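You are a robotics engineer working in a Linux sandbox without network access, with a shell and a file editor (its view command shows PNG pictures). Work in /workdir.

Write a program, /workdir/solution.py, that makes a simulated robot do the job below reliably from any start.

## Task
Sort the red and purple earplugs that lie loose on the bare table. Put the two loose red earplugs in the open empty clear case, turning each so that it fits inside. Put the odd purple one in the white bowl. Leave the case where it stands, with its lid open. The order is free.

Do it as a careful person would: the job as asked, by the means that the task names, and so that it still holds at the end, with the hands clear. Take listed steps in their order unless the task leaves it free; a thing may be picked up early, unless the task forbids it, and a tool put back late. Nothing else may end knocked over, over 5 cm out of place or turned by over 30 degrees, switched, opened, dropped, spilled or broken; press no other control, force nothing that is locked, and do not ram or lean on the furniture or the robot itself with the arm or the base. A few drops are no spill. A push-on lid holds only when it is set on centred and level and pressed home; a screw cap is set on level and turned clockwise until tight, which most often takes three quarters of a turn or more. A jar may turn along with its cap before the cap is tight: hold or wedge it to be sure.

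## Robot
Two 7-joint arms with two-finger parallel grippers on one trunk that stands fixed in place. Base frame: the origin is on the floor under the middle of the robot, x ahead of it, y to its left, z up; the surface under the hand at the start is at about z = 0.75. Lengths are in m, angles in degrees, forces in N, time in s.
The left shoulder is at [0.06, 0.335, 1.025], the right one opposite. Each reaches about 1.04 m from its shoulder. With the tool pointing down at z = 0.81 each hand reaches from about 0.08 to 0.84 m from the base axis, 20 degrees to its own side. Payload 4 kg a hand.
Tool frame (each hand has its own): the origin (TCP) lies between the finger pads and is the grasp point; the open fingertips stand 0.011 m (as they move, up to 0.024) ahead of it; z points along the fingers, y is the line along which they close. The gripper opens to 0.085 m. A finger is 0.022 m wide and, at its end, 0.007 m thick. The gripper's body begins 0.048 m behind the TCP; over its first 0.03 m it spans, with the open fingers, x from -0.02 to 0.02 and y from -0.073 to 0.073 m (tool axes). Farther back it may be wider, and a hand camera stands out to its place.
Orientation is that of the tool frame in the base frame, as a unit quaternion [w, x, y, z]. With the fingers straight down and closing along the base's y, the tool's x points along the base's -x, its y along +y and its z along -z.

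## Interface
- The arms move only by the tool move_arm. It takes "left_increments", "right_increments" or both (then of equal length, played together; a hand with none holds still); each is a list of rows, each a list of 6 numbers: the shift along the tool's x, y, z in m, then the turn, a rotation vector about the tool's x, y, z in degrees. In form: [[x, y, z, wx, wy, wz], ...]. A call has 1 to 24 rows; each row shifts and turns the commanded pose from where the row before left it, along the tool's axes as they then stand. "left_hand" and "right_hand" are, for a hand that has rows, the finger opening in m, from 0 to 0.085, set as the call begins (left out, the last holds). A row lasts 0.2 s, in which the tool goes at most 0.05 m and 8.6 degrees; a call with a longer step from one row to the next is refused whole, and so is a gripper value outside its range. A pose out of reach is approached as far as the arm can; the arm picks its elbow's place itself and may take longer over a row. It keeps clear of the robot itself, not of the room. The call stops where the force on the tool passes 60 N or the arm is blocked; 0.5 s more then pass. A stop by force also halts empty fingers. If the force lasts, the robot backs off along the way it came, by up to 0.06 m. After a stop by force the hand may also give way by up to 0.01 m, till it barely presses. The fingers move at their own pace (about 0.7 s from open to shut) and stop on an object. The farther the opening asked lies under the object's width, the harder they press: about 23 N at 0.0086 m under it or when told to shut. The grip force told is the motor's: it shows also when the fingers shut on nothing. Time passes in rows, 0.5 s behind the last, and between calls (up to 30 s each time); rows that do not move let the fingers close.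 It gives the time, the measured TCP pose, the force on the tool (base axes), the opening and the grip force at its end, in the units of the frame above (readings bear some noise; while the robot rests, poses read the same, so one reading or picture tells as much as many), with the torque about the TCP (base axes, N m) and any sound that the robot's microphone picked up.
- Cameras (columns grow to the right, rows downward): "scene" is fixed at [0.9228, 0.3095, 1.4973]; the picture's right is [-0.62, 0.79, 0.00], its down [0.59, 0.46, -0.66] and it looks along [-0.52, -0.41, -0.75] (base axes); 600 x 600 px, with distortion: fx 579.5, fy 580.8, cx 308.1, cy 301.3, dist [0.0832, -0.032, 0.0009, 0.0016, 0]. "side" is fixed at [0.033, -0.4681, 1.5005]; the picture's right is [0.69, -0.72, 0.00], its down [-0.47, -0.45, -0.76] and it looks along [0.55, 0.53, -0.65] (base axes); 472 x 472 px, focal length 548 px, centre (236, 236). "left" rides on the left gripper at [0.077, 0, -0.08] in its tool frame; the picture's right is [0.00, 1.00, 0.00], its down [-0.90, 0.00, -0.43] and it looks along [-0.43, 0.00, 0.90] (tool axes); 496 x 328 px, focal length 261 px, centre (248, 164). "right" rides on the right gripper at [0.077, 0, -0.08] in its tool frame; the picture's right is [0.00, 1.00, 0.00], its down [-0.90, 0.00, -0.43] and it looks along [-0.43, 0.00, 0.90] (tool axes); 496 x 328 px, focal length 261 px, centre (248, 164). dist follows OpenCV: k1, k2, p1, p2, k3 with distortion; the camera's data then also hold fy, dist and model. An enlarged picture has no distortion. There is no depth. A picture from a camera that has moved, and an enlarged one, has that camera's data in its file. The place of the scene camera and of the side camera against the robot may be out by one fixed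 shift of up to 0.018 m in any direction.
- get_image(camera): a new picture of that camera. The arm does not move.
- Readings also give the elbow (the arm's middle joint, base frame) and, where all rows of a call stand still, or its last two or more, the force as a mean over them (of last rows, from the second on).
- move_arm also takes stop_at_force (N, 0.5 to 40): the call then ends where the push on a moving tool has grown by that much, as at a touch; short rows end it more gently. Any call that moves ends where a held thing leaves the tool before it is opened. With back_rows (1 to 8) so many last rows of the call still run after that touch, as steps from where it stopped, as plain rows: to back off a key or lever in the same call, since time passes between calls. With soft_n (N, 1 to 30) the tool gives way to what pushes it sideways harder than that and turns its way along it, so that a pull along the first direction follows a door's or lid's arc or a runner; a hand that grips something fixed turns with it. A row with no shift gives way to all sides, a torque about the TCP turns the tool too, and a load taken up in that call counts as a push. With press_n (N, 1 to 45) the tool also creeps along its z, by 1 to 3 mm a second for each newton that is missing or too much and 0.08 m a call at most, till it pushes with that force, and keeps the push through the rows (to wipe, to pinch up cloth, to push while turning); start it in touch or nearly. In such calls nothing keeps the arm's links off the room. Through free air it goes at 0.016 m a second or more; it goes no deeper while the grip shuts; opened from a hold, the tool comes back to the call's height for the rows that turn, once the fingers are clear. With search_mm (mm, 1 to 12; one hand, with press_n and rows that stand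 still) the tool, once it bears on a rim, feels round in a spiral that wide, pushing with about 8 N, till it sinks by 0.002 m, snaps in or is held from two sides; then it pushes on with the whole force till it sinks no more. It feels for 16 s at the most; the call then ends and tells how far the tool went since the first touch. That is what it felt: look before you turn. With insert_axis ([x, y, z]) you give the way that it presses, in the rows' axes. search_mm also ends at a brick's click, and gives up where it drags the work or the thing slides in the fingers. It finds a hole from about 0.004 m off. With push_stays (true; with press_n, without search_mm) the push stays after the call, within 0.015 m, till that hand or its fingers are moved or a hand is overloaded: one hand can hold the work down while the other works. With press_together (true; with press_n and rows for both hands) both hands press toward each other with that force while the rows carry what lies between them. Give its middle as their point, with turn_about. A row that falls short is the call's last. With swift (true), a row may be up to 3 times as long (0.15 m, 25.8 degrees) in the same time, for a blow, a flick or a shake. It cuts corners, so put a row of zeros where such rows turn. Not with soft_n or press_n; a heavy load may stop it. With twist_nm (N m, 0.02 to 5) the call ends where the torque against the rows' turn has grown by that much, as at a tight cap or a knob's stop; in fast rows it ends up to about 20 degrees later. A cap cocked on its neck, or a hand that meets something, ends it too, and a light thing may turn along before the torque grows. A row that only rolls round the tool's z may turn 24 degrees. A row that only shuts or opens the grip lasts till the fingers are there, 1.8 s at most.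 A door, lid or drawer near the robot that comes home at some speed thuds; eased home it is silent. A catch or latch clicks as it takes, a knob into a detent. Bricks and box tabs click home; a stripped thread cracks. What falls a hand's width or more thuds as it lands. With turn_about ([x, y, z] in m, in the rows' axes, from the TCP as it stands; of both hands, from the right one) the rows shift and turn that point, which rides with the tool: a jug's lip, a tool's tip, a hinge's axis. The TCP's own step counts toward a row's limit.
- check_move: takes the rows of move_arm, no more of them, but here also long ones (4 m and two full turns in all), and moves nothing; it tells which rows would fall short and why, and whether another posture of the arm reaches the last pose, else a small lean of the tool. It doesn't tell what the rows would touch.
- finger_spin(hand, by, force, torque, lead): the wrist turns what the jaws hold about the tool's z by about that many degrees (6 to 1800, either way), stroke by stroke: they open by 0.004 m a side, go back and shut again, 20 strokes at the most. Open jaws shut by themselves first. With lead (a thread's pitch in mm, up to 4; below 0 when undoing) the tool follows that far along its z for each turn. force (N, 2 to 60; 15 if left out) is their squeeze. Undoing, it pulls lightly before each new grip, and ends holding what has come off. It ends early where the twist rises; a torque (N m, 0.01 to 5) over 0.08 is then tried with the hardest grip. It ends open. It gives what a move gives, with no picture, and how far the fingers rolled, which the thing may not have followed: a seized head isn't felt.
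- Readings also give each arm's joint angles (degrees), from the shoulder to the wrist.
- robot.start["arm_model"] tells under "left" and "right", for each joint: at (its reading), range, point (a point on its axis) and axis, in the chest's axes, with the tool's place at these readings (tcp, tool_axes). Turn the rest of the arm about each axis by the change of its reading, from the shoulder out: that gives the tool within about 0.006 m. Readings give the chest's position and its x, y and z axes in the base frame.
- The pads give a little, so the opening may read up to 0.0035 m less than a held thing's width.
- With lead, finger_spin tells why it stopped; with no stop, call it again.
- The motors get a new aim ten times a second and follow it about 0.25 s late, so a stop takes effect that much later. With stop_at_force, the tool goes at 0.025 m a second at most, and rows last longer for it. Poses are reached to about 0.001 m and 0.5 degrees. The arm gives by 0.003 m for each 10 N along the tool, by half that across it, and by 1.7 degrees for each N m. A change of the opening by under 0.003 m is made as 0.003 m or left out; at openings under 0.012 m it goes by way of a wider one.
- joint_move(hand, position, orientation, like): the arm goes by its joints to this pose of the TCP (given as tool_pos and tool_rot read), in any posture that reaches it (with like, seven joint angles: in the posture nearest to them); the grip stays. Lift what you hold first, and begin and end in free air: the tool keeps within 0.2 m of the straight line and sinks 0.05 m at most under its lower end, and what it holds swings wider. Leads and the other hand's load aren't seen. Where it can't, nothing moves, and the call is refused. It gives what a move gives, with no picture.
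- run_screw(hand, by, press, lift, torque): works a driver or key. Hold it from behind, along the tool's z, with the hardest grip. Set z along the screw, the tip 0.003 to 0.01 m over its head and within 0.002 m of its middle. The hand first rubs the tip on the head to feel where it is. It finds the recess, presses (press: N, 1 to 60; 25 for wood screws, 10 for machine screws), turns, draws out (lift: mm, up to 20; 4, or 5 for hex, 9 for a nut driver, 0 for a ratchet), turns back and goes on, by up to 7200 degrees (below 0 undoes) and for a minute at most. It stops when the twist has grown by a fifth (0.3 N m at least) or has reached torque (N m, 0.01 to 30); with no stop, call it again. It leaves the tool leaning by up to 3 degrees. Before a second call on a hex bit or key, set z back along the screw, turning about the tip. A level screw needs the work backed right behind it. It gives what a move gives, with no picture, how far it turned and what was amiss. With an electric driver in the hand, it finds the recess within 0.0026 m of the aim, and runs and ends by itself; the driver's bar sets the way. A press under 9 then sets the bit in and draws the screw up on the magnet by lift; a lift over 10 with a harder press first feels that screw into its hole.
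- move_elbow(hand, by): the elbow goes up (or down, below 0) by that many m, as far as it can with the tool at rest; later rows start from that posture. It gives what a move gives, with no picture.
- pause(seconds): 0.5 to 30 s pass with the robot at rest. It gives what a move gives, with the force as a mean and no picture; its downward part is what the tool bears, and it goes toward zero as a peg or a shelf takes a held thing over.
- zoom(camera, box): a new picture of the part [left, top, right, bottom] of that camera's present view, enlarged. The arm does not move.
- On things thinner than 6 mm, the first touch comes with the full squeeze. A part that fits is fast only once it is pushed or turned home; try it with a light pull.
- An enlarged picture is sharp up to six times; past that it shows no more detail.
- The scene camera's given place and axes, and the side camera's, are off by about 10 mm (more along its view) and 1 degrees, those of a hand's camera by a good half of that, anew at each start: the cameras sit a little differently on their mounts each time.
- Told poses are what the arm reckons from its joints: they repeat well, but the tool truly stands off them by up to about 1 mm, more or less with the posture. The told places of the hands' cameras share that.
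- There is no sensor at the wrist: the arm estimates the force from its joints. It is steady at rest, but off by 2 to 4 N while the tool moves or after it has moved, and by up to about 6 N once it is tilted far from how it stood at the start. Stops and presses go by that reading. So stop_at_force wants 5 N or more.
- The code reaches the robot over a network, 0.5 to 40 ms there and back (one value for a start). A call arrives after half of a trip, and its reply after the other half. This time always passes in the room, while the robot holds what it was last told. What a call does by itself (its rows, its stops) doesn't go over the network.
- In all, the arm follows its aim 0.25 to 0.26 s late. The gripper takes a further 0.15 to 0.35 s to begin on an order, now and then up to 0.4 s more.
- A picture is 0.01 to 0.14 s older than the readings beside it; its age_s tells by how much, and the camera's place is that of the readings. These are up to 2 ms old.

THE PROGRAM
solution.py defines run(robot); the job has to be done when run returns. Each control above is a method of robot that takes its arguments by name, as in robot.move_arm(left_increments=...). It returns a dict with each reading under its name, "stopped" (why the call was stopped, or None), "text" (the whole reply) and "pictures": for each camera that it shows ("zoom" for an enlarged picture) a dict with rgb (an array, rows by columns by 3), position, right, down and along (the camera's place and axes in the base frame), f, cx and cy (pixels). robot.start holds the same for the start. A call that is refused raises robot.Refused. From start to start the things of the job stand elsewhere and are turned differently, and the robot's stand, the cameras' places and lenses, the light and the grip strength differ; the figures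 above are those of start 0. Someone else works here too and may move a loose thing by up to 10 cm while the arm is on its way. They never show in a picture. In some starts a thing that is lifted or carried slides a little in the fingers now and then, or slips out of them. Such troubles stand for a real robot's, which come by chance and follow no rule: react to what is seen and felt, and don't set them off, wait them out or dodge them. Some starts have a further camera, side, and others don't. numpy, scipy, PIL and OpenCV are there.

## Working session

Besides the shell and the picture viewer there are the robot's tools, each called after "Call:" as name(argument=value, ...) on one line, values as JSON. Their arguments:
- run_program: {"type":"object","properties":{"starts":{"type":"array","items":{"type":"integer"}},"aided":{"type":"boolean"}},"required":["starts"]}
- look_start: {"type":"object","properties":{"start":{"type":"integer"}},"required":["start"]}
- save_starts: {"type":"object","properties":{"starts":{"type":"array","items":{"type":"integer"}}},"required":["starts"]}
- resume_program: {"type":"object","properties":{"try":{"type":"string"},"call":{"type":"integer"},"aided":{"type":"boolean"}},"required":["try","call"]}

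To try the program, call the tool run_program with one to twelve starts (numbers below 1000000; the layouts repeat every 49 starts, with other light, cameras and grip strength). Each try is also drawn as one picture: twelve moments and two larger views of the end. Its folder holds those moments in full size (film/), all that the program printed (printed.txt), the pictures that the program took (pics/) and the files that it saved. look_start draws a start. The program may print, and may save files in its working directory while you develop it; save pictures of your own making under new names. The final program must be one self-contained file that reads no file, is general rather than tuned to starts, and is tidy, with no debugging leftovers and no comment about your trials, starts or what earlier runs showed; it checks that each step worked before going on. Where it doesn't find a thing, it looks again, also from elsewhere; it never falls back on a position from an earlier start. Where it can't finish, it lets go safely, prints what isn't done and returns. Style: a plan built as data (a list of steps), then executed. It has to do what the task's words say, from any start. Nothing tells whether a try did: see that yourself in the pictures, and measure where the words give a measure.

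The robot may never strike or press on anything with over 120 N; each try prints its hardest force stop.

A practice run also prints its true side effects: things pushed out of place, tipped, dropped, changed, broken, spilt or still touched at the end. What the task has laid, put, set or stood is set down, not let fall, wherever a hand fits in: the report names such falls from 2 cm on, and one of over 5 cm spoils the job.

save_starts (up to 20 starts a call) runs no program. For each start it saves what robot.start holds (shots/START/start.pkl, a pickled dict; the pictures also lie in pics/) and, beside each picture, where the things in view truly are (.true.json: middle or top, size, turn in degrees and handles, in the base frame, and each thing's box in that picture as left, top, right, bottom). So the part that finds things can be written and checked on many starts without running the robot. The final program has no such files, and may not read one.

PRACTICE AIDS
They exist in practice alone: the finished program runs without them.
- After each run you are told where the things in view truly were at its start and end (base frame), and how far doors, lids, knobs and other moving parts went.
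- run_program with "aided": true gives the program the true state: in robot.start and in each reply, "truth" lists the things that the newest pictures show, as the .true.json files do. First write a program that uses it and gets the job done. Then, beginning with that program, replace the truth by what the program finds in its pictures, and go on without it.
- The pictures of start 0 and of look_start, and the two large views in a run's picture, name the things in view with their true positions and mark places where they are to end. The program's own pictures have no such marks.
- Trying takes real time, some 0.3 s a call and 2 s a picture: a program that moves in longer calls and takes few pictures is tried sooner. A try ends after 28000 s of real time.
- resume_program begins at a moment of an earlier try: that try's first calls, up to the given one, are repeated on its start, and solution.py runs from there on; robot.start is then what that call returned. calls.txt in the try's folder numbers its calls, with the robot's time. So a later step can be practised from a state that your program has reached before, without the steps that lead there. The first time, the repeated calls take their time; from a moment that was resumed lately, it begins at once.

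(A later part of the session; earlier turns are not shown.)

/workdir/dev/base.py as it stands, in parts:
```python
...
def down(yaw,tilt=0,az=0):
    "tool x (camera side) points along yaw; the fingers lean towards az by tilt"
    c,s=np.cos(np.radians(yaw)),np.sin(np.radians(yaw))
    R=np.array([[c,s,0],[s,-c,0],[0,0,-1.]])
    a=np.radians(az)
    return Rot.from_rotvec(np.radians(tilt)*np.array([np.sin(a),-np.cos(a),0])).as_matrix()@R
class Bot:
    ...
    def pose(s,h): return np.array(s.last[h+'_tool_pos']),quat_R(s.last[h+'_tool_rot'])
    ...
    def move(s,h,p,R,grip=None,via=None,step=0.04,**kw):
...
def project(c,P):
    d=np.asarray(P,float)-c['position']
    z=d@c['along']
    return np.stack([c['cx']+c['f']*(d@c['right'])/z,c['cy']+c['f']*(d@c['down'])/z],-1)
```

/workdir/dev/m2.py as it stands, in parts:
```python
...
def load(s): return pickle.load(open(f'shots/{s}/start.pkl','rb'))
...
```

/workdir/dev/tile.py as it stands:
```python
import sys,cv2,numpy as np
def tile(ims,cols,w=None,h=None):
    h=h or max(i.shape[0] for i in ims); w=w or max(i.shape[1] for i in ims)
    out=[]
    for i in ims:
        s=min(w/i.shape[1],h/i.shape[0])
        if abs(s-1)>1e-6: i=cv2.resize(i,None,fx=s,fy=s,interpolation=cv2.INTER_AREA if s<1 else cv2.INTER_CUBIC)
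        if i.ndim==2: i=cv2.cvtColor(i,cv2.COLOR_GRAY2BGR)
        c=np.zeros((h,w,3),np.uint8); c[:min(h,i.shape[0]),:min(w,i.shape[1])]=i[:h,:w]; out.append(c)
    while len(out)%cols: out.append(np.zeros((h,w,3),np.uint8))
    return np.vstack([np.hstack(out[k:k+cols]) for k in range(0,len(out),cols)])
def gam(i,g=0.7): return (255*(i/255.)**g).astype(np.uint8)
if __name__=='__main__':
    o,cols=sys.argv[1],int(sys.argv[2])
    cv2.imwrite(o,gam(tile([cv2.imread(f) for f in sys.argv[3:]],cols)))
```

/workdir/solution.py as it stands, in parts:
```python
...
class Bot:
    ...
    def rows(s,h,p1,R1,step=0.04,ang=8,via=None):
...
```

View /workdir/dev/a.png

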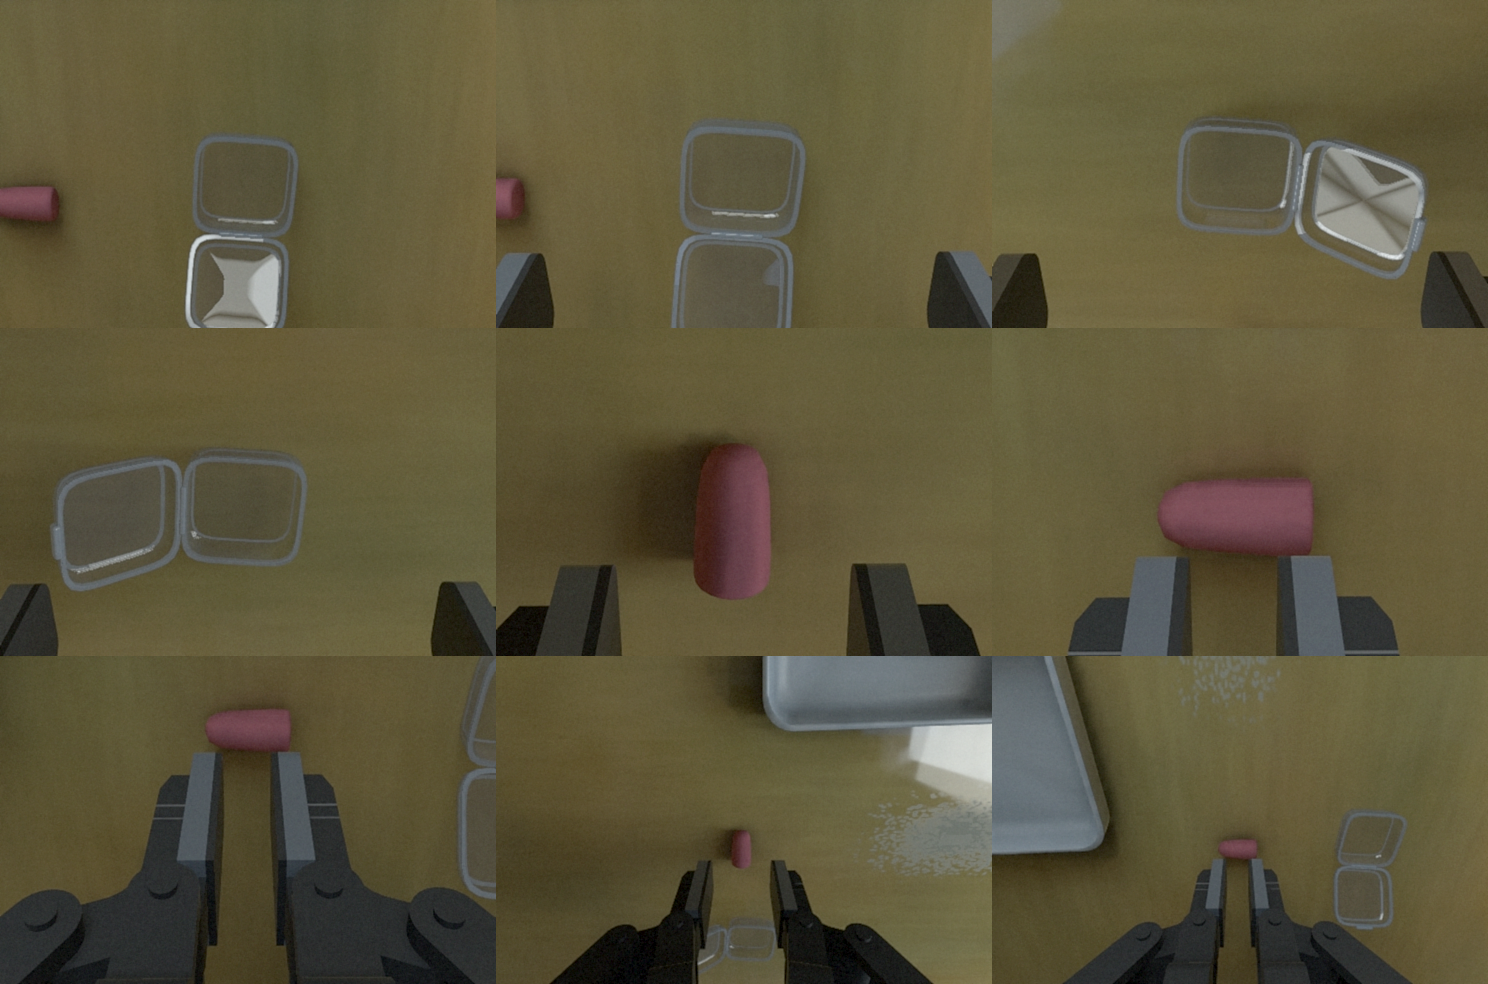

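View /workdir/dev/b.png

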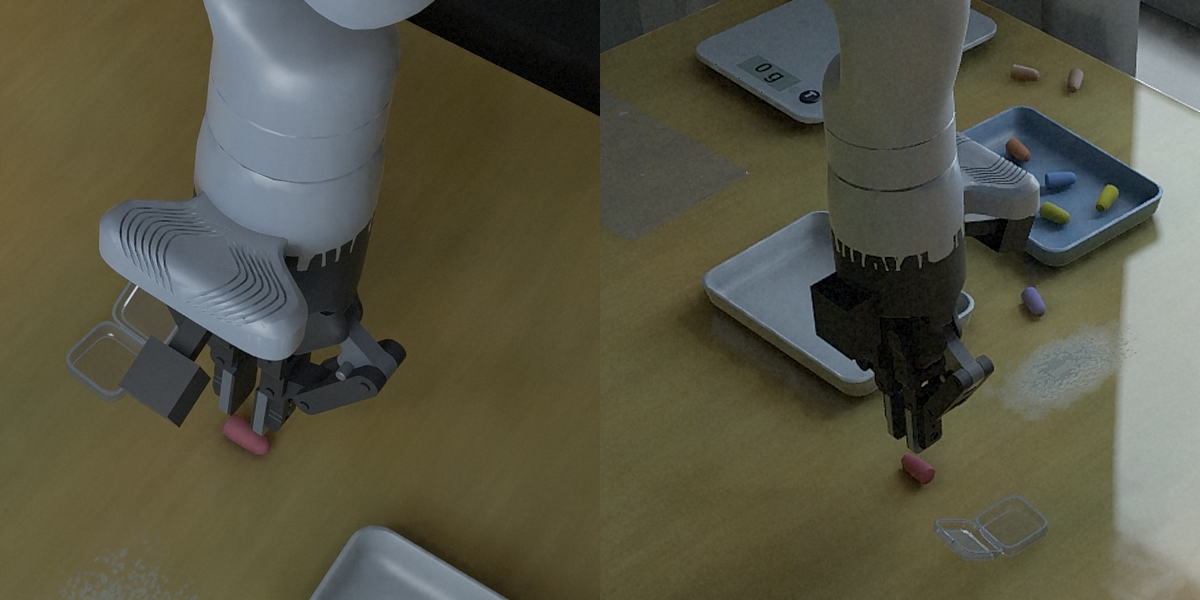

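```bash
cd /workdir; cat > dev/g1.py <<'E'
import sys; sys.path.insert(0,'dev')
from base import *; from tile import *
out=pickle.load(open('runs/003_start0/out.pkl','rb'))
def ortho(cam,c,yaw,z,half,res):
    g=np.arange(-half,half,res)+res/2
    X,Y=np.meshgrid(g,-g); a=np.radians(yaw)
    P=np.stack([c[0]+X*np.cos(a)-Y*np.sin(a),c[1]+X*np.sin(a)+Y*np.cos(a),np.full_like(X,z)],-1)
    u=project(cam,P).astype(np.float32)-0.5
    im=cv2.remap(cam['rgb'],u[...,0],u[...,1],cv2.INTER_CUBIC)[...,::-1].copy()
    im=gam(np.clip(im*1.6,0,255).astype(np.uint8),0.9)
    n=len(g)
    for k in np.arange(-half,half+1e-9,0.005):
        i=int(round((k+half)/res)); cv2.line(im,(i,0),(i,12),(255,255,255)); cv2.line(im,(0,i),(12,i),(255,255,255))
        for kk in np.arange(-half,half+1e-9,0.005): cv2.circle(im,(i,int(round((kk+half)/res))),1,(0,0,0),-1)
    return im
ims=[ortho(z['pictures']['zoom'],(0.52,0.042),85,0.761,0.025,0.0001) for r,z in out[:4]]
ims+=[ortho(z['pictures']['zoom'],(0.513,0.122),89,0.7555,0.025,0.0001) for r,z in out[4:6]]
cv2.imwrite('dev/a.png',tile(ims,3))
E
python3 dev/g1.py
cat dev/base.py > solution.py; cat >> solution.py <<'E'
def run(robot):
    b=Bot(robot)
    h='left'
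    def snap(P,size=82):
        p,R=b.pose(h)
        cam=dict(position=p+R@[0.077,0,-0.08],right=R@[0,1,0],down=R@[-0.9028,0,-0.43],along=R@[-0.43,0,0.9028],f=260.7,cx=248,cy=164)
        u=project(cam,P)
        z=robot.zoom(camera=h,box=[int(u[0]-size*.75),int(u[1]-size/2),int(u[0]+size*.75),int(u[1]+size/2)])
        print('  truth',[(t['name'],t['centre'],t.get('yaw'),t.get('tilt'),t.get('foot_top_z'),t.get('now')) for t in z['truth']])
    def grip(w):
        b.last=r=robot.move_arm(left_increments=[[0]*6],left_hand=w)
        print('grip',w,r['left_gripper_width'],r['left_grip_force'],r['left_wrist_force'],r['time'])
    p=np.array([0.513,0.122,0.755]); c=np.array([0.52,0.042,0.755])
    q=np.array([0.45,0.13,0.79])
    b.move(h,q+[0,0,0.1],down(0),via=-1,grip=0.012)
    b.move(h,q,down(0))
    b.move(h,q-[0,0,0.03],down(0),step=0.002,stop_at_force=5)
    print(b.last['text'])
    print(robot.pause(seconds=0.5)['text'][:200])
    b.move(h,q+[0,0,0.04],down(0))
    b.move(h,p+[0,0,0.06],down(89),grip=0.025)
    b.move(h,[p[0],p[1],0.75+0.024+0.002],down(89),step=0.01)
    snap(p,60)
    for w in (0.012,0.009,0.006,0.003,0.0):
        grip(w); snap(p,60)
    grip(0.02); grip(0.007)
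    b.move(h,p+[0,0,0.06],down(89)); snap(p+[0,0,0.04],60)
    for sgn in (1,):
        a=np.radians(85)
        t=c+sgn*0.0075*np.array([np.cos(a),np.sin(a),0])
        b.move(h,t+[0,0,0.06],down(-5)); snap(t+[0,0,0.02],80)
        b.move(h,[t[0],t[1],0.762+0.024],down(-5),step=0.01); snap(t,80)
        grip(0.016); snap(t,80)
        b.move(h,t+[0,0,0.06],down(-5)); snap(t,80)
E
```

```text
(no output)
```

View /workdir/dev/a.png

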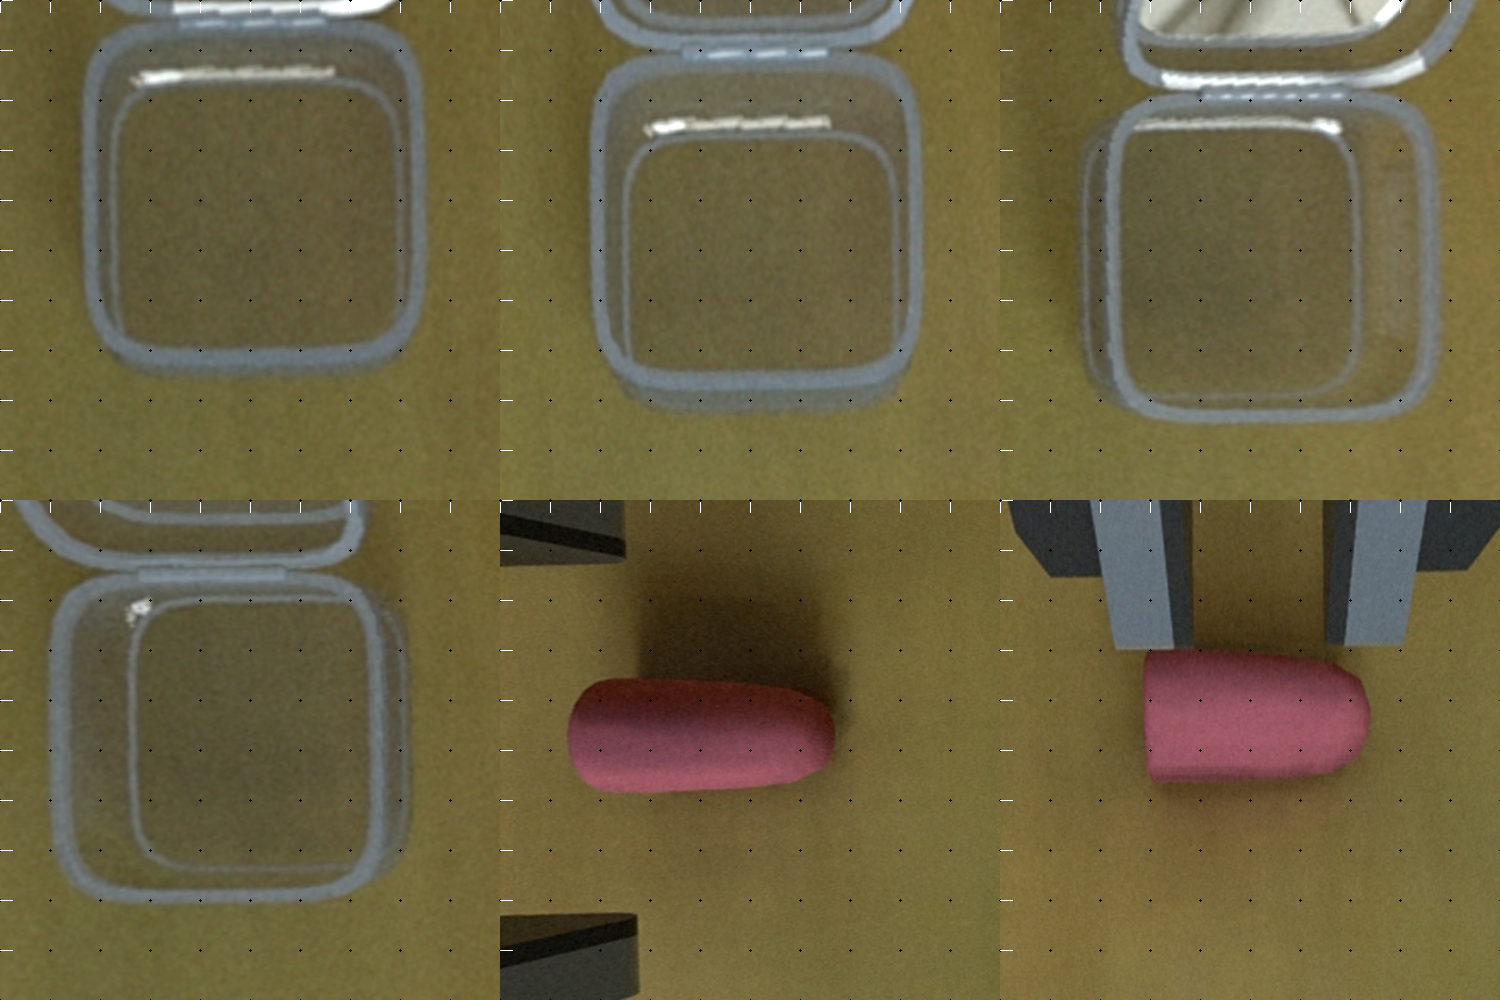

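Call:
run_program(starts=[0], aided=true)

```text
start 0: the program ran to its end; ended at 31 s after 30 calls; force stops 0; side effects: none; picture: runs/004_start0/film.png
truly, at the start (base frame, m): earplug middle [0.573, -0.156, 0.755], turned 115.0 degrees; spare case middle [0.52, 0.042, 0.755], turned 85.0 degrees; earplug middle [0.513, 0.122, 0.755], turned 89.0 degrees; earplug middle [0.682, 0.185, 0.755], turned -112.0 degrees; bowl middle [0.534, -0.295, 0.773], turned 109.0 degrees; jar lid middle [0.63, -0.45, 0.859], turned 180.0 degrees; sorting tray middle [0.58, 0.28, 0.761], turned -88.0 degrees; knobbed jar middle [0.63, -0.45, 0.8], turned 180.0 degrees; case lid middle [0.484, 0.045, 0.767], turned to 145.3 degrees (shut 0.0, open 170.0); case lid middle [0.695, -0.15, 0.784], turned to -0.0 degrees (shut 0.0, open 170.0); earplug middle [0.689, -0.152, 0.775], turned -79.0 degrees; case lid middle [0.697, -0.187, 0.766], turned to -0.0 degrees (shut 0.0, open 170.0); earplug middle [0.691, -0.189, 0.758], turned -80.0 degrees; earplug case middle [0.695, -0.15, 0.773], turned -172.0 degrees; earplug middle [0.702, -0.149, 0.775], turned 101.0 degrees; earplug case middle [0.697, -0.188, 0.756], turned -173.0 degrees
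truly, at the end (base frame, m): earplug middle [0.573, -0.156, 0.755], turned 115.0 degrees; spare case middle [0.52, 0.042, 0.755], turned 85.0 degrees; earplug middle [0.52, 0.048, 0.757], turned -6.0 degrees; earplug middle [0.682, 0.185, 0.755], turned -112.0 degrees; bowl middle [0.534, -0.295, 0.773], turned 109.0 degrees; case lid middle [0.484, 0.045, 0.767], turned to 145.3 degrees (shut 0.0, open 170.0); earplug middle [0.693, -0.106, 0.775], turned -177.0 degrees; earplug middle [0.686, -0.111, 0.758], turned -81.0 degrees; case lid middle [0.694, -0.113, 0.784], turned to -0.0 degrees (shut 0.0, open 170.0); case lid middle [0.694, -0.109, 0.766], turned to -0.0 degrees (shut 0.0, open 170.0); earplug case middle [0.694, -0.113, 0.773], turned -90.0 degrees; earplug case middle [0.694, -0.11, 0.756], turned -174.0 degrees; earplug middle [0.694, -0.12, 0.775], turned 3.0 degrees; sorting tray middle [0.58, 0.28, 0.761], turned -88.0 degrees; earplug middle [0.7, -0.108, 0.758], turned 99.0 degrees; earplug middle [0.728, -0.105, 0.775], turned -171.0 degrees
truly, parts that move: case lid turns from 0 (shut) to 170 (open) degrees: 145.3 at the start, 145.3 to 145.3 on the way, 145.3 at the end; case lid turns from 0 (shut) to 170 (open) degrees: -0 at the start, -0 to -0 on the way, -0 at the end; case lid turns from 0 (shut) to 170 (open) degrees: -0 at the start, -0 to -0 on the way, -0 at the end; case lid turns from 0 (shut) to 170 (open) degrees: -0 at the start, -0 to -0 on the way, -0 at the end; case lid turns from 0 (shut) to 170 (open) degrees: -0 at the start, -0 to -0 on the way, -0 at the end
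0.772], None), ('earplug', [0.694, -0.12, 0.775], 3.0, 1, [0.77, 0.781], None), ('earplug', [0.728, -0.105, 0.775], -171.0, 1, [0.77, 0.781], None)]
grip 0.016 0.0156 0.0 [0.9, -0.1, -0.4] 30.2
  truth [('earplug', [0.573, -0.156, 0.755], 115.0, 1, [0.75, 0.761], None), ('spare case', [0.52, 0.042, 0.755], 85.0, 0, [0.75, 0.761], None), ('earplug', [0.52, 0.048, 0.757], -6.0, 1, [0.752, 0.763], None), ('earplug', [0.682, 0.185, 0.755], -112.0, 1, [0.75, 0.761], None), ('bowl', [0.534, -0.295, 0.773], 109.0, 0, [0.75, 0.796], None), ('case lid', [0.484, 0.045, 0.767], None, None, None, 145.3), ('earplug', [0.686, -0.111, 0.758], -81.0, 1, [0.752, 0.763], None), ('earplug', [0.693, -0.106, 0.775], -177.0, 1, [0.77, 0.781], None), ('case lid', [0.694, -0.109, 0.766], None, None, None, -0.0), ('earplug case', [0.694, -0.11, 0.756], -174.0, 0, [0.75, 0.761], None), ('case lid', [0.694, -0.113, 0.784], None, None, None, -0.0), ('earplug case', [0.694, -0.113, 0.773], -90.0, 0, [0.768, 0.779], None), ('earplug', [0.7, -0.108, 0.758], 99.0, 1, [0.752, 0.763], None), ('sorting tray', [0.58, 0.28, 0.761], -88.0, 0, [0.75, 0.772], None), ('earplug', [0.694, -0.12, 0.775], 3.0, 1, [0.77, 0.781], None), ('earplug', [0.728, -0.105, 0.775], -171.0, 1, [0.77, 0.781], None)]
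move left [0.5207 0.0495 0.815 ] err [0.3 0.3 0.5] 0.37 None [34.1, 44.8, 5.2, 84.3, -4.6, 51.3, -22.3] [0.3, -1.0, -1.8] 0.0156 [] 1.0
  truth [('earplug', [0.573, -0.156, 0.755], 115.0, 1, [0.75, 0.761], None), ('spare case', [0.52, 0.042, 0.755], 85.0, 0, [0.75, 0.761], None), ('earplug', [0.52, 0.048, 0.757], -6.0, 1, [0.752, 0.763], None), ('earplug', [0.682, 0.185, 0.755], -112.0, 1, [0.75, 0.761], None), ('bowl', [0.534, -0.295, 0.773], 109.0, 0, [0.75, 0.796], None), ('case lid', [0.484, 0.045, 0.767], None, None, None, 145.3), ('earplug', [0.693, -0.106, 0.775], -177.0, 1, [0.77, 0.781], None), ('earplug', [0.686, -0.111, 0.758], -81.0, 1, [0.752, 0.763], None), ('case lid', [0.694, -0.113, 0.784], None, None, None, -0.0), ('case lid', [0.694, -0.109, 0.766], None, None, None, -0.0), ('earplug case', [0.694, -0.113, 0.773], -90.0, 0, [0.768, 0.779], None), ('earplug case', [0.694, -0.11, 0.756], -174.0, 0, [0.75, 0.761], None), ('earplug', [0.694, -0.12, 0.775], 3.0, 1, [0.77, 0.781], None), ('sorting tray', [0.58, 0.28, 0.761], -88.0, 0, [0.75, 0.772], None), ('earplug', [0.7, -0.108, 0.758], 99.0, 1, [0.752, 0.763], None), ('earplug', [0.728, -0.105, 0.775], -171.0, 1, [0.77, 0.781], None)]
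```

```bash
cd /workdir; grep -v truth runs/004_start0/printed.txt | grep -v -E "^(right|chest)" | cut -c1-200; grep truth runs/004_start0/printed.txt | grep -o "('earplug', \[0.5[012][^)]*)" ; cd runs/004_start0/pics; python3 ../../../dev/tile.py /workdir/dev/a.png 4 *zoom.png
```

```text
move left [0.45 0.13 0.89] err [-0.5  0.  -0.1] 0.26 None [32.7, 27.6, 8.2, 101.7, -4.9, 51.3, -22.4] [-0.1, 0.4, 1.1] 0.0123 [] 4.6
move left [0.45 0.13 0.79] err [0.  0.4 0. ] 0.26 None [31.5, 37.8, 6.5, 107.5, -6.7, 34.9, -20.8] [-0.6, -0.8, -0.1] 0.0123 [] 1.7
move left [0.45 0.13 0.76] err [ 0.3 -0.3 14.3] 0.28 stopped in row 11 (left hand): the force on the tool changed by as much as was asked; the commanded pose now lies on the row's line, as far along a
time: 9.2
left_tool_pos: [0.4503, 0.1297, 0.7743]
left_tool_rot: [-0.001, 1.0, -0.001, 0.002]
left_wrist_force: [-0.1, -0.2, 1.4]
left_torque: [0.05, 0.0, 0.14]
left_gripper_width: 0.0123
left_grip_force: 0.1
left_joint angles: [31.3, 39.6, 6.1, 107.9, -7.0, 32.6, -20.6]
left_elbow: [0.293, 0.195, 1.3478]
left joints allow a turn about the tool's z of: [260.0, -210.0]
stopped in row 11 (left hand): the force on the tool changed by as much as was asked; the commanded pose now lies on the row's line, as far along as the tool got
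time: 10.2
left_tool_pos: [0.4505, 0.1296, 0.7743]
left_tool_rot: [0.0, 1.0, 0.0, 0.003]
left_wrist_force: [0.3, -0.6, 0.2]
left_mean force: [0.2, -0.49, 0.31]
left_torque: [0.05, -0.01, 0.14]
left_gr
move left [0.45 0.13 0.83] err [-0.4  1.2  0.2] 0.36 None [31.3, 33.2, 6.7, 105.9, -6.0, 41.1, -21.1] [-0.5, 0.0, -0.6] 0.0123 [] 1.1
move left [0.513 0.122 0.815] err [ 0.   0.  -1.8] 0.51 None [43.3, 43.3, 30.4, 94.6, -27.1, 49.6, -91.3] [-0.2, 1.2, -0.6] 0.0253 [] 3.5
move left [0.513 0.122 0.776] err [ 0.3 -0.4  0.6] 0.13 None [41.9, 46.8, 28.2, 95.7, -29.1, 45.0, -89.1] [-0.3, 0.7, -0.3] 0.0253 [] 1.3
grip 0.012 0.0123 0.0 [-0.1, 0.0, -0.4] 16.6
grip 0.009 0.0101 2.3 [-0.1, 0.1, -0.4] 17.9
grip 0.006 0.0091 6.0 [0.0, 0.0, -0.4] 19.5
grip 0.003 0.0084 11.7 [-0.1, 0.0, -0.5] 20.7
grip 0.0 0.0076 22.2 [-0.1, 0.0, -0.4] 21.7
grip 0.02 0.0196 0.0 [-0.1, 0.0, -0.4] 22.9
grip 0.007 0.0084 10.3 [-0.1, 0.1, -0.4] 24.0
move left [0.513 0.122 0.815] err [0.4 0.1 0.4] 0.18 None [43.1, 43.0, 30.2, 94.6, -26.8, 49.6, -90.8] [1.4, -0.8, -1.5] 0.0084 [] 1.3
move left [0.5207 0.0495 0.815 ] err [ 0.   1.  -0.4] 0.54 None [34.1, 44.8, 5.3, 84.5, -4.9, 51.1, -22.6] [-1.8, -0.5, -0.2] 0.0084 [] 5.0
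move left [0.5207 0.0495 0.786 ] err [ 0.  -1.1 -0.2] 0.55 None [34.5, 47.2, 5.2, 86.0, -4.8, 46.7, -22.4] [0.1, -0.1, -1.1] 0.0084 [] 2.1
grip 0.016 0.0156 0.0 [0.9, -0.1, -0.4] 30.2
move left [0.5207 0.0495 0.815 ] err [0.3 0.3 0.5] 0.37 None [34.1, 44.8, 5.2, 84.3, -4.6, 51.3, -22.3] [0.3, -1.0, -1.8] 0.0156 [] 1.0
('earplug', [0.513, 0.122, 0.755], 89.0, 1, [0.75, 0.761], None)
('earplug', [0.513, 0.122, 0.755], 90.0, 1, [0.75, 0.761], None)
('earplug', [0.514, 0.122, 0.755], 89.0, 2, [0.749, 0.761], None)
('earplug', [0.514, 0.122, 0.755], 89.0, 2, [0.749, 0.761], None)
('earplug', [0.514, 0.122, 0.755], 89.0, 2, [0.749, 0.761], None)
('earplug', [0.514, 0.122, 0.755], 89.0, 2, [0.749, 0.761], None)
('earplug', [0.514, 0.123, 0.794], 89.0, 2, [0.788, 0.8], None)
('earplug', [0.522, 0.05, 0.793], -5.0, 2, [0.787, 0.799], None)
('earplug', [0.522, 0.048, 0.764], -5.0, 1, [0.759, 0.77], None)
('earplug', [0.52, 0.048, 0.757], -6.0, 1, [0.752, 0.763], None)
('earplug', [0.52, 0.048, 0.757], -6.0, 1, [0.752, 0.763], None)
```

View /workdir/dev/a.png

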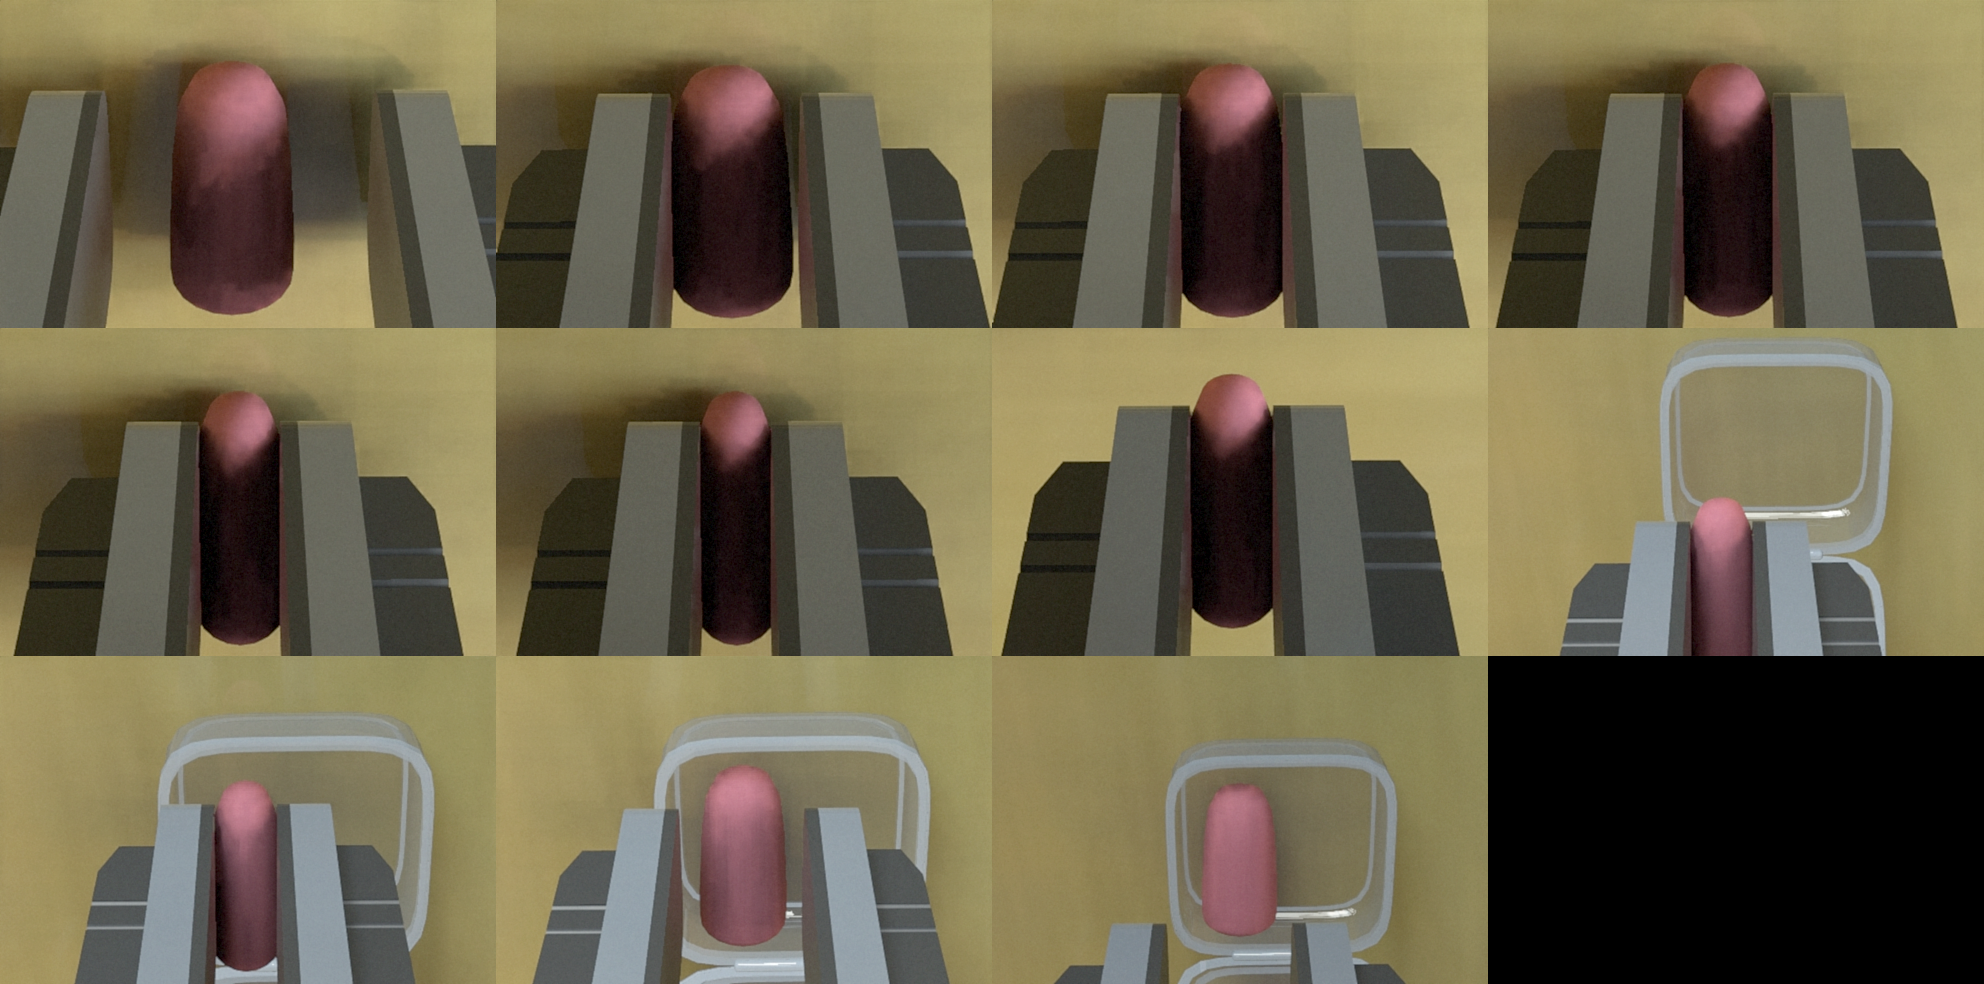

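```bash
cd /workdir
cat > dev/base.py <<'E'
import numpy as np, cv2, pickle, time
from scipy.spatial.transform import Rotation as Rot
np.set_printoptions(suppress=True,linewidth=200)
def quat_R(q): return Rot.from_quat([q[1],q[2],q[3],q[0]]).as_matrix()
def frame(q):
    c,s=np.cos(np.radians(q[3])),np.sin(np.radians(q[3]))
    return Rot.from_rotvec([q[5],-q[4],0],degrees=True).as_matrix()@np.array([[c,s,0],[s,-c,0],[0,0,-1.]])
SH={'left':np.array([0.06,0.333,1.025]),'right':np.array([0.06,-0.333,1.025])}
def lean(h,p,yaw,reach=0.722,tip=0.0):
    d=np.array(p[:2])-SH[h][:2]; d/=np.linalg.norm(d)
    for t in range(0,60):
        q=np.array([*p,yaw,*(t*d)]); z=frame(q)[:,2]; q[:3]-=tip*z
        if np.linalg.norm(q[:3]-0.3095*z-SH[h])<reach: return q
class Bot:
    def __init__(s,robot):
        s.r=robot; s.last=robot.start; s.cmd={}
        for h,sg in(('left',-180),('right',180)):
            s.cmd[h]=np.array([*s.last[h+'_tool_pos'],sg,0,0.])
    def pose(s,h): return np.array(s.last[h+'_tool_pos']),quat_R(s.last[h+'_tool_rot'])
    def move(s,h,q,grip=None,step=0.04,extra=0,quiet=False,**kw):
        q=np.array(q,float); q0=s.cmd[h]
        n=int(max(1,np.ceil(np.linalg.norm(q[:3]-q0[:3])/step),np.ceil(np.linalg.norm(q[3:]-q0[3:])/8)))
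        Q=np.linspace(q0,q,n+1); rows=[]
        for a,b in zip(Q[:-1],Q[1:]):
            A,B=frame(a),frame(b)
            rows.append([*(A.T@(b[:3]-a[:3])).tolist(),*Rot.from_matrix(A.T@B).as_rotvec(degrees=True).tolist()])
        rows+=[[0]*6]*extra
        for i in range(0,len(rows),24):
            a={h+'_increments':rows[i:i+24]}
            if grip is not None:a[h+'_hand']=grip
            s.last=s.r.move_arm(**a,**kw)
        p,R=s.pose(h); s.cmd[h]=q.copy()
        if s.last['stopped']: s.cmd[h][:3]=p
        if not quiet: print(h[0],q.round(3),'err',((p-q[:3])*1000).round(1),Rot.from_matrix(frame(q).T@R).as_rotvec(degrees=True).round(1),(s.last['stopped'] or '')[:60],np.array(s.last[h+'_joint angles']).round().astype(int),s.last[h+'_wrist_force'],s.last['time'])
        return s.last
def project(c,P):
    d=np.asarray(P,float)-c['position']
    z=d@c['along']
    return np.stack([c['cx']+c['f']*(d@c['right'])/z,c['cy']+c['f']*(d@c['down'])/z],-1)
E
cat dev/base.py > solution.py; cat >> solution.py <<'E'
def run(robot):
    b=Bot(robot)
    b.move('right',[0.25,-0.40,1.03,0,0,0],grip=0.012); print(b.last['right_elbow'])
    b.move('left',[0.25,0.40,1.03,0,0,0],grip=0.012); print(b.last['left_elbow'])
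    for h,pts in (('left',[(0.45,0.05),(0.62,0.0),(0.85,0.08)]),('right',[(0.45,0.05),(0.85,0.0)])):
        for xy in pts:
            b.move(h,lean(h,[*xy,0.88],0,tip=0.0243))
            q=lean(h,[*xy,0.765],0,tip=0.0243); b.move(h,q); 
            b.move(h,q,extra=2)
            b.move(h,q+[0.001,0,0,0,0,0])
            b.move(h,q+[0.001,0.001,0,0,0,0])
            b.move(h,q-[0,0,0.02,0,0,0],step=0.001,stop_at_force=6)
            p,R=b.pose(h); print('   lowest',round(p[2]+0.0243*R[2,2]-0.011*abs(R[2,0])-0.013*abs(R[2,1]),4))
            b.move(h,q)
            if xy[0]>0.8:
                for cam in ('scene','side'):
                    u=project(robot.start['pictures'][cam],b.cmd[h][:3]+[-0.03,0,0.05]); u=np.clip(u,80,390)
                    robot.zoom(camera=cam,box=[int(u[0]-80),int(u[1]-80),int(u[0]+80),int(u[1]+80)])
            b.move(h,lean(h,[*xy,0.88],0,tip=0.0243),quiet=True)
        b.move(h,[0.25,0.4*(1 if h=='left' else -1),1.03,0,0,0])
E
```

```text
(no output)
```

Call:
run_program(starts=[0], aided=true)

```text
start 0: the program ran to its end; ended at 83 s after 48 calls; force stops 0; side effects: none; picture: runs/005_start0/film.png
truly, at the start (base frame, m): earplug middle [0.573, -0.156, 0.755], turned 115.0 degrees; spare case middle [0.52, 0.042, 0.755], turned 85.0 degrees; earplug middle [0.513, 0.122, 0.755], turned 89.0 degrees; earplug middle [0.682, 0.185, 0.755], turned -112.0 degrees; bowl middle [0.534, -0.295, 0.773], turned 109.0 degrees; jar lid middle [0.63, -0.45, 0.859], turned 180.0 degrees; sorting tray middle [0.58, 0.28, 0.761], turned -88.0 degrees; knobbed jar middle [0.63, -0.45, 0.8], turned 180.0 degrees; case lid middle [0.484, 0.045, 0.767], turned to 145.3 degrees (shut 0.0, open 170.0); case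 lid middle [0.695, -0.15, 0.784], turned to -0.0 degrees (shut 0.0, open 170.0); earplug middle [0.689, -0.152, 0.775], turned -79.0 degrees; case lid middle [0.697, -0.187, 0.766], turned to -0.0 degrees (shut 0.0, open 170.0); earplug middle [0.691, -0.189, 0.758], turned -80.0 degrees; earplug case middle [0.695, -0.15, 0.773], turned -172.0 degrees; earplug middle [0.702, -0.149, 0.775], turned 101.0 degrees; earplug case middle [0.697, -0.188, 0.756], turned -173.0 degrees
truly, at the end (base frame, m): earplug middle [0.573, -0.156, 0.755], turned 115.0 degrees; spare case middle [0.52, 0.042, 0.755], turned 85.0 degrees; earplug middle [0.513, 0.122, 0.755], turned 89.0 degrees; earplug middle [0.682, 0.185, 0.755], turned -112.0 degrees; bowl middle [0.534, -0.295, 0.773], turned 109.0 degrees; jar lid middle [0.63, -0.45, 0.859], turned 180.0 degrees; sorting tray middle [0.58, 0.28, 0.761], turned -88.0 degrees
truly, parts that move: case lid turns from 0 (shut) to 170 (open) degrees: 145.3 at the start, 145.3 to 145.3 on the way, 145.3 at the end; case lid turns from 0 (shut) to 170 (open) degrees: -0 at the start, -0 to -0 on the way, -0 at the end; case lid turns from 0 (shut) to 170 (open) degrees: -0 at the start, -0 to -0 on the way, -0 at the end; case lid turns from 0 (shut) to 170 (open) degrees: 145.3 at the start, 145.3 to 145.3 on the way, 145.3 at the end; case lid turns from 0 (shut) to 170 (open) degrees: -0 at the start, -0 to -0 on the way, -0 at the end; case lid turns from 0 (shut) to 170 (open) degrees: -0 at the start, -0 to -0 on the way, -0 at the end; case lid turns from 0 (shut) to 170 (open) degrees: -0 at the start, -0 to -0 on the way, -0 at the end; case lid turns from 0 (shut) to 170 (open) degrees: -0 at the start, -0 to -0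 on the way, -0 at the end

   lowest 0.7493
l [ 0.842  0.083  0.788  0.    19.047 -6.1  ] err [-0.2  0.2 -0. ] [-0.   0.1  0. ]  [ 13  76 -22  26  23  60 -24] [0.8, -1.0, -0.6] 46.5
l [0.25 0.4  1.03 0.   0.   0.  ] err [-0.9 -1.3  0.4] [0.  0.  0.1]  [-41 -14 -15 121  -4  73  28] [0.0, 0.0, -0.6] 52.1
r [0.45  0.05  0.904 0.    0.    0.   ] err [ 1.1 -0.1  1.8] [0.  0.3 0.1]  [-104  -59 -102   76  -57   87   -4] [0.6, -1.8, 0.1] 55.4
r [0.45  0.05  0.789 0.    0.    0.   ] err [ 2.7 -0.2  1.6] [0.1 0.3 0.2]  [-105  -68 -108   83  -65   76    1] [-0.5, -1.2, 0.6] 56.5
r [0.45  0.05  0.789 0.    0.    0.   ] err [2.5 0.  2.2] [0.2 0.3 0.1]  [-105  -68 -108   83  -65   76    1] [-1.0, -1.7, 0.0] 57.6
r [0.451 0.05  0.789 0.    0.    0.   ] err [1.5 0.  2.2] [0.2 0.3 0.1]  [-105  -68 -108   83  -65   76    1] [-1.0, -1.7, 0.0] 58.4
r [0.451 0.051 0.789 0.    0.    0.   ] err [ 2.2 -0.1  2.1] [0.2 0.3 0.1]  [-105  -68 -108   83  -65   76    1] [-0.5, -1.6, -2.1] 59.1
r [0.45  0.05  0.769 0.    0.    0.   ] err [3.  1.4 4.9] [0.1 0.3 0.1] stopped in row 20 (right hand): the force on the tool change [-105  -69 -109   83  -66   75    1] [0.2, -0.4, 1.7] 63.8
   lowest 0.7498
r [0.45  0.05  0.789 0.    0.    0.   ] err [-0.1  0.4  0. ] [0.2 0.3 0.1]  [-104  -68 -108   84  -65   76    1] [0.1, -0.5, 0.4] 64.5
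r [ 0.839 -0.004  0.901  0.    25.801 10.876] err [-0.7 -1.2  2.3] [0.2 0.3 0.3]  [-148  -73 -108   27  -75   70   -6] [-2.1, -0.9, 0.1] 68.5
r [ 0.841 -0.004  0.787  0.    23.037  9.711] err [ 1.3 -0.1  6.4] [0.3 0.8 0.1]  [-148  -81 -109   27  -77   64   -5] [-0.6, -1.0, 1.1] 69.7
r [ 0.841 -0.004  0.787  0.    23.037  9.711] err [ 0.2 -0.7  2.4] [0.1 0.6 0.2]  [-148  -82 -109   27  -76   65   -6] [-0.6, 0.5, 0.2] 70.8
r [ 0.842 -0.004  0.787  0.    23.037  9.711] err [ 1.  -0.9  3.7] [0.1 0.6 0.2]  [-148  -82 -109   26  -76   65   -6] [-1.6, -0.2, -1.3] 71.5
r [ 0.842 -0.003  0.787  0.    23.037  9.711] err [ 0.1 -1.3  2.3] [0.1 0.6 0.2]  [-148  -82 -109   26  -76   65   -6] [-1.1, -0.1, -0.8] 72.3
r [ 0.841 -0.004  0.767  0.    23.037  9.711] err [ 0.4  0.2 11.5] [0.1 0.4 0.2] stopped in row 18 (right hand): the force on the tool change [-148  -82 -109   27  -77   64   -5] [-2.2, -1.2, 2.0] 76.5
   lowest 0.75
r [ 0.841 -0.004  0.787  0.    23.037  9.711] err [-0.1 -0.1 -0.1] [0.1 0.6 0.2]  [-148  -82 -109   27  -77   64   -5] [-1.6, 0.4, -2.5] 77.2
r [ 0.25 -0.4   1.03  0.    0.    0.  ] err [-2.6 -0.1 -4.9] [0.5 0.7 0.1]  [-101  -27  -47  121  -21   79   61] [0.2, 0.2, 0.3] 83.1
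```

```bash
cd /workdir; head -n 30 runs/005_start0/printed.txt | cut -c1-220;  cd runs/005_start0/pics; python3 ../../../dev/tile.py /workdir/dev/a.png 4 *zoom.png ../film/0[2579]*.png
```

```text
r [ 0.25 -0.4   1.03  0.    0.    0.  ] err [-0.6  0.1  0.7] [0.1 0.5 0.3]  [-86 -21 -42 120 -15  76  49] [1.3, -0.7, -1.8] 5.2
[0.0409, -0.1749, 1.4159]
l [0.25 0.4  1.03 0.   0.   0.  ] err [-1.1  0.2  0.7] [ 0.2  0.  -0.5]  [-26 -14  -4 121  -1  73  22] [-0.1, 0.0, -0.2] 10.4
[-0.0311, 0.2921, 1.4338]
l [ 0.45   0.05   0.904  0.     0.    -0.   ] err [0.1 1.3 0.5] [ 0.1 -0.1 -0.2]  [ 17  34 -29  91  18  59 -52] [-0.5, 0.8, 0.3] 13.9
l [ 0.45   0.05   0.789  0.     0.    -0.   ] err [-0.1  1.5  0.7] [ 0.1 -0.2 -0.2]  [ 21  44 -23  98  23  43 -56] [0.6, -0.3, -0.6] 15.0
l [ 0.45   0.05   0.789  0.     0.    -0.   ] err [1.  1.  0.2] [ 0.1 -0.1 -0.3]  [ 21  44 -23  98  23  43 -56] [0.7, -0.2, -0.5] 16.9
l [0.451 0.05  0.789 0.    0.    0.   ] err [-0.1  1.   0.1] [ 0.1 -0.1 -0.2]  [ 21  44 -23  98  23  43 -56] [0.9, -0.1, -0.6] 17.6
l [0.451 0.051 0.789 0.    0.    0.   ] err [0.7 0.6 0.4] [ 0.1 -0.1 -0.3]  [ 21  44 -23  98  23  43 -56] [0.2, -0.2, -0.8] 18.4
l [ 0.45   0.05   0.769  0.     0.    -0.   ] err [1.5 2.1 5. ] [ 0.1 -0.1 -0.3] stopped in row 20 (left hand): the force on the tool changed [ 22  46 -22  98  24  41 -56] [0.6, 0.5, 1.3] 22.8
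   lowest 0.75
l [ 0.45   0.05   0.789  0.     0.    -0.   ] err [-0.2 -0.6 -0.6] [ 0.1  0.  -0.2]  [ 22  44 -22  98  23  43 -56] [-0.2, 0.3, -0.6] 23.6
l [ 0.62   0.     0.904  0.     0.    -0.   ] err [-0.3  0.  -1. ] [ 0.1 -0.3 -0.2]  [ 23  56 -23  45  19  81 -39] [0.1, 0.6, 0.4] 26.2
l [ 0.62   0.     0.789  0.     0.    -0.   ] err [ 0.   0.2 -0.4] [ 0.1 -0.1 -0.2]  [ 22  63 -23  54  22  67 -42] [-0.3, -0.4, -1.8] 27.5
l [ 0.62   0.     0.789  0.     0.    -0.   ] err [-0.1  0.  -0.2] [ 0.1 -0.1 -0.2]  [ 22  63 -23  54  22  67 -42] [-0.1, 0.3, -1.3] 28.7
l [0.621 0.    0.789 0.    0.    0.   ] err [ 0.  -0.2 -0.6] [ 0.1 -0.1 -0.3]  [ 22  63 -23  54  22  67 -42] [-0.8, -0.1, -0.6] 29.4
l [0.621 0.001 0.789 0.    0.    0.   ] err [ 0.3  0.5 -0.5] [ 0.1  0.  -0.3]  [ 22  63 -23  54  22  67 -42] [0.6, -0.9, -1.5] 30.1
l [ 0.62   0.     0.769  0.     0.    -0.   ] err [1.  1.1 4.8] [ 0.1 -0.1 -0.3] stopped in row 19 (left hand): the force on the tool changed [ 22  64 -22  54  22  66 -42] [0.0, -0.4, 0.2] 34.6
   lowest 0.7498
l [ 0.62   0.     0.789  0.     0.    -0.   ] err [-0.6 -0.4 -0.8] [ 0.1 -0.1 -0.2]  [ 22  63 -22  54  22  67 -42] [-0.6, -2.1, 0.9] 35.3
l [ 0.841  0.083  0.902  0.    21.904 -7.015] err [-0.1  1.4 -0.4] [-0.  -0.3  0.1]  [ 14  68 -21  24  21  67 -22] [2.5, 1.1, -0.9] 38.2
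l [ 0.842  0.083  0.788  0.    19.047 -6.1  ] err [-0.7  0.4 -0.6] [-0.   0.1  0. ]  [ 13  76 -22  26  24  60 -24] [1.0, -1.4, -0.3] 39.5
l [ 0.842  0.083  0.788  0.    19.047 -6.1  ] err [-0.6  0.5 -0.4] [-0.   0.1  0. ]  [ 13  76 -22  27  24  60 -24] [0.6, -1.8, -0.4] 40.6
l [ 0.843  0.083  0.788  0.    19.047 -6.1  ] err [-0.2  0.3 -0.4] [-0.1  0.1 -0. ]  [ 13  76 -22  26  24  60 -24] [-0.6, 1.1, -1.1] 41.3
l [ 0.843  0.084  0.788  0.    19.047 -6.1  ] err [-0.8  0.5 -0.2] [-0.   0.1  0. ]  [ 13  76 -22  26  24  60 -24] [0.5, -0.7, -0.9] 42.1
l [ 0.842  0.083  0.768  0.    19.047 -6.1  ] err [-0.5  1.4  9.3] [-0.   0.1  0. ] stopped in row 16 (left hand): the force on the tool changed [ 13  76 -22  27  24  59 -24] [0.9, -0.3, 0.4] 45.7
   lowest 0.7493
l [ 0.842  0.083  0.788  0.    19.047 -6.1  ] err [-0.2  0.2 -0. ] [-0.   0.1  0. ]  [ 13  76 -22  26  23  60 -24] [0.8, -1.0, -0.6] 46.5
l [0.25 0.4  1.03 0.   0.   0.  ] err [-0.9 -1.3  0.4] [0.  0.  0.1]  [-41 -14 -15 121  -4  73  28] [0.0, 0.0, -0.6] 52.1
r [0.45  0.05  0.904 0.    0.    0.   ] err [ 1.1 -0.1  1.8] [0.  0.3 0.1]  [-104  -59 -102   76  -57   87   -4] [0.6, -1.8, 0.1] 55.4
```

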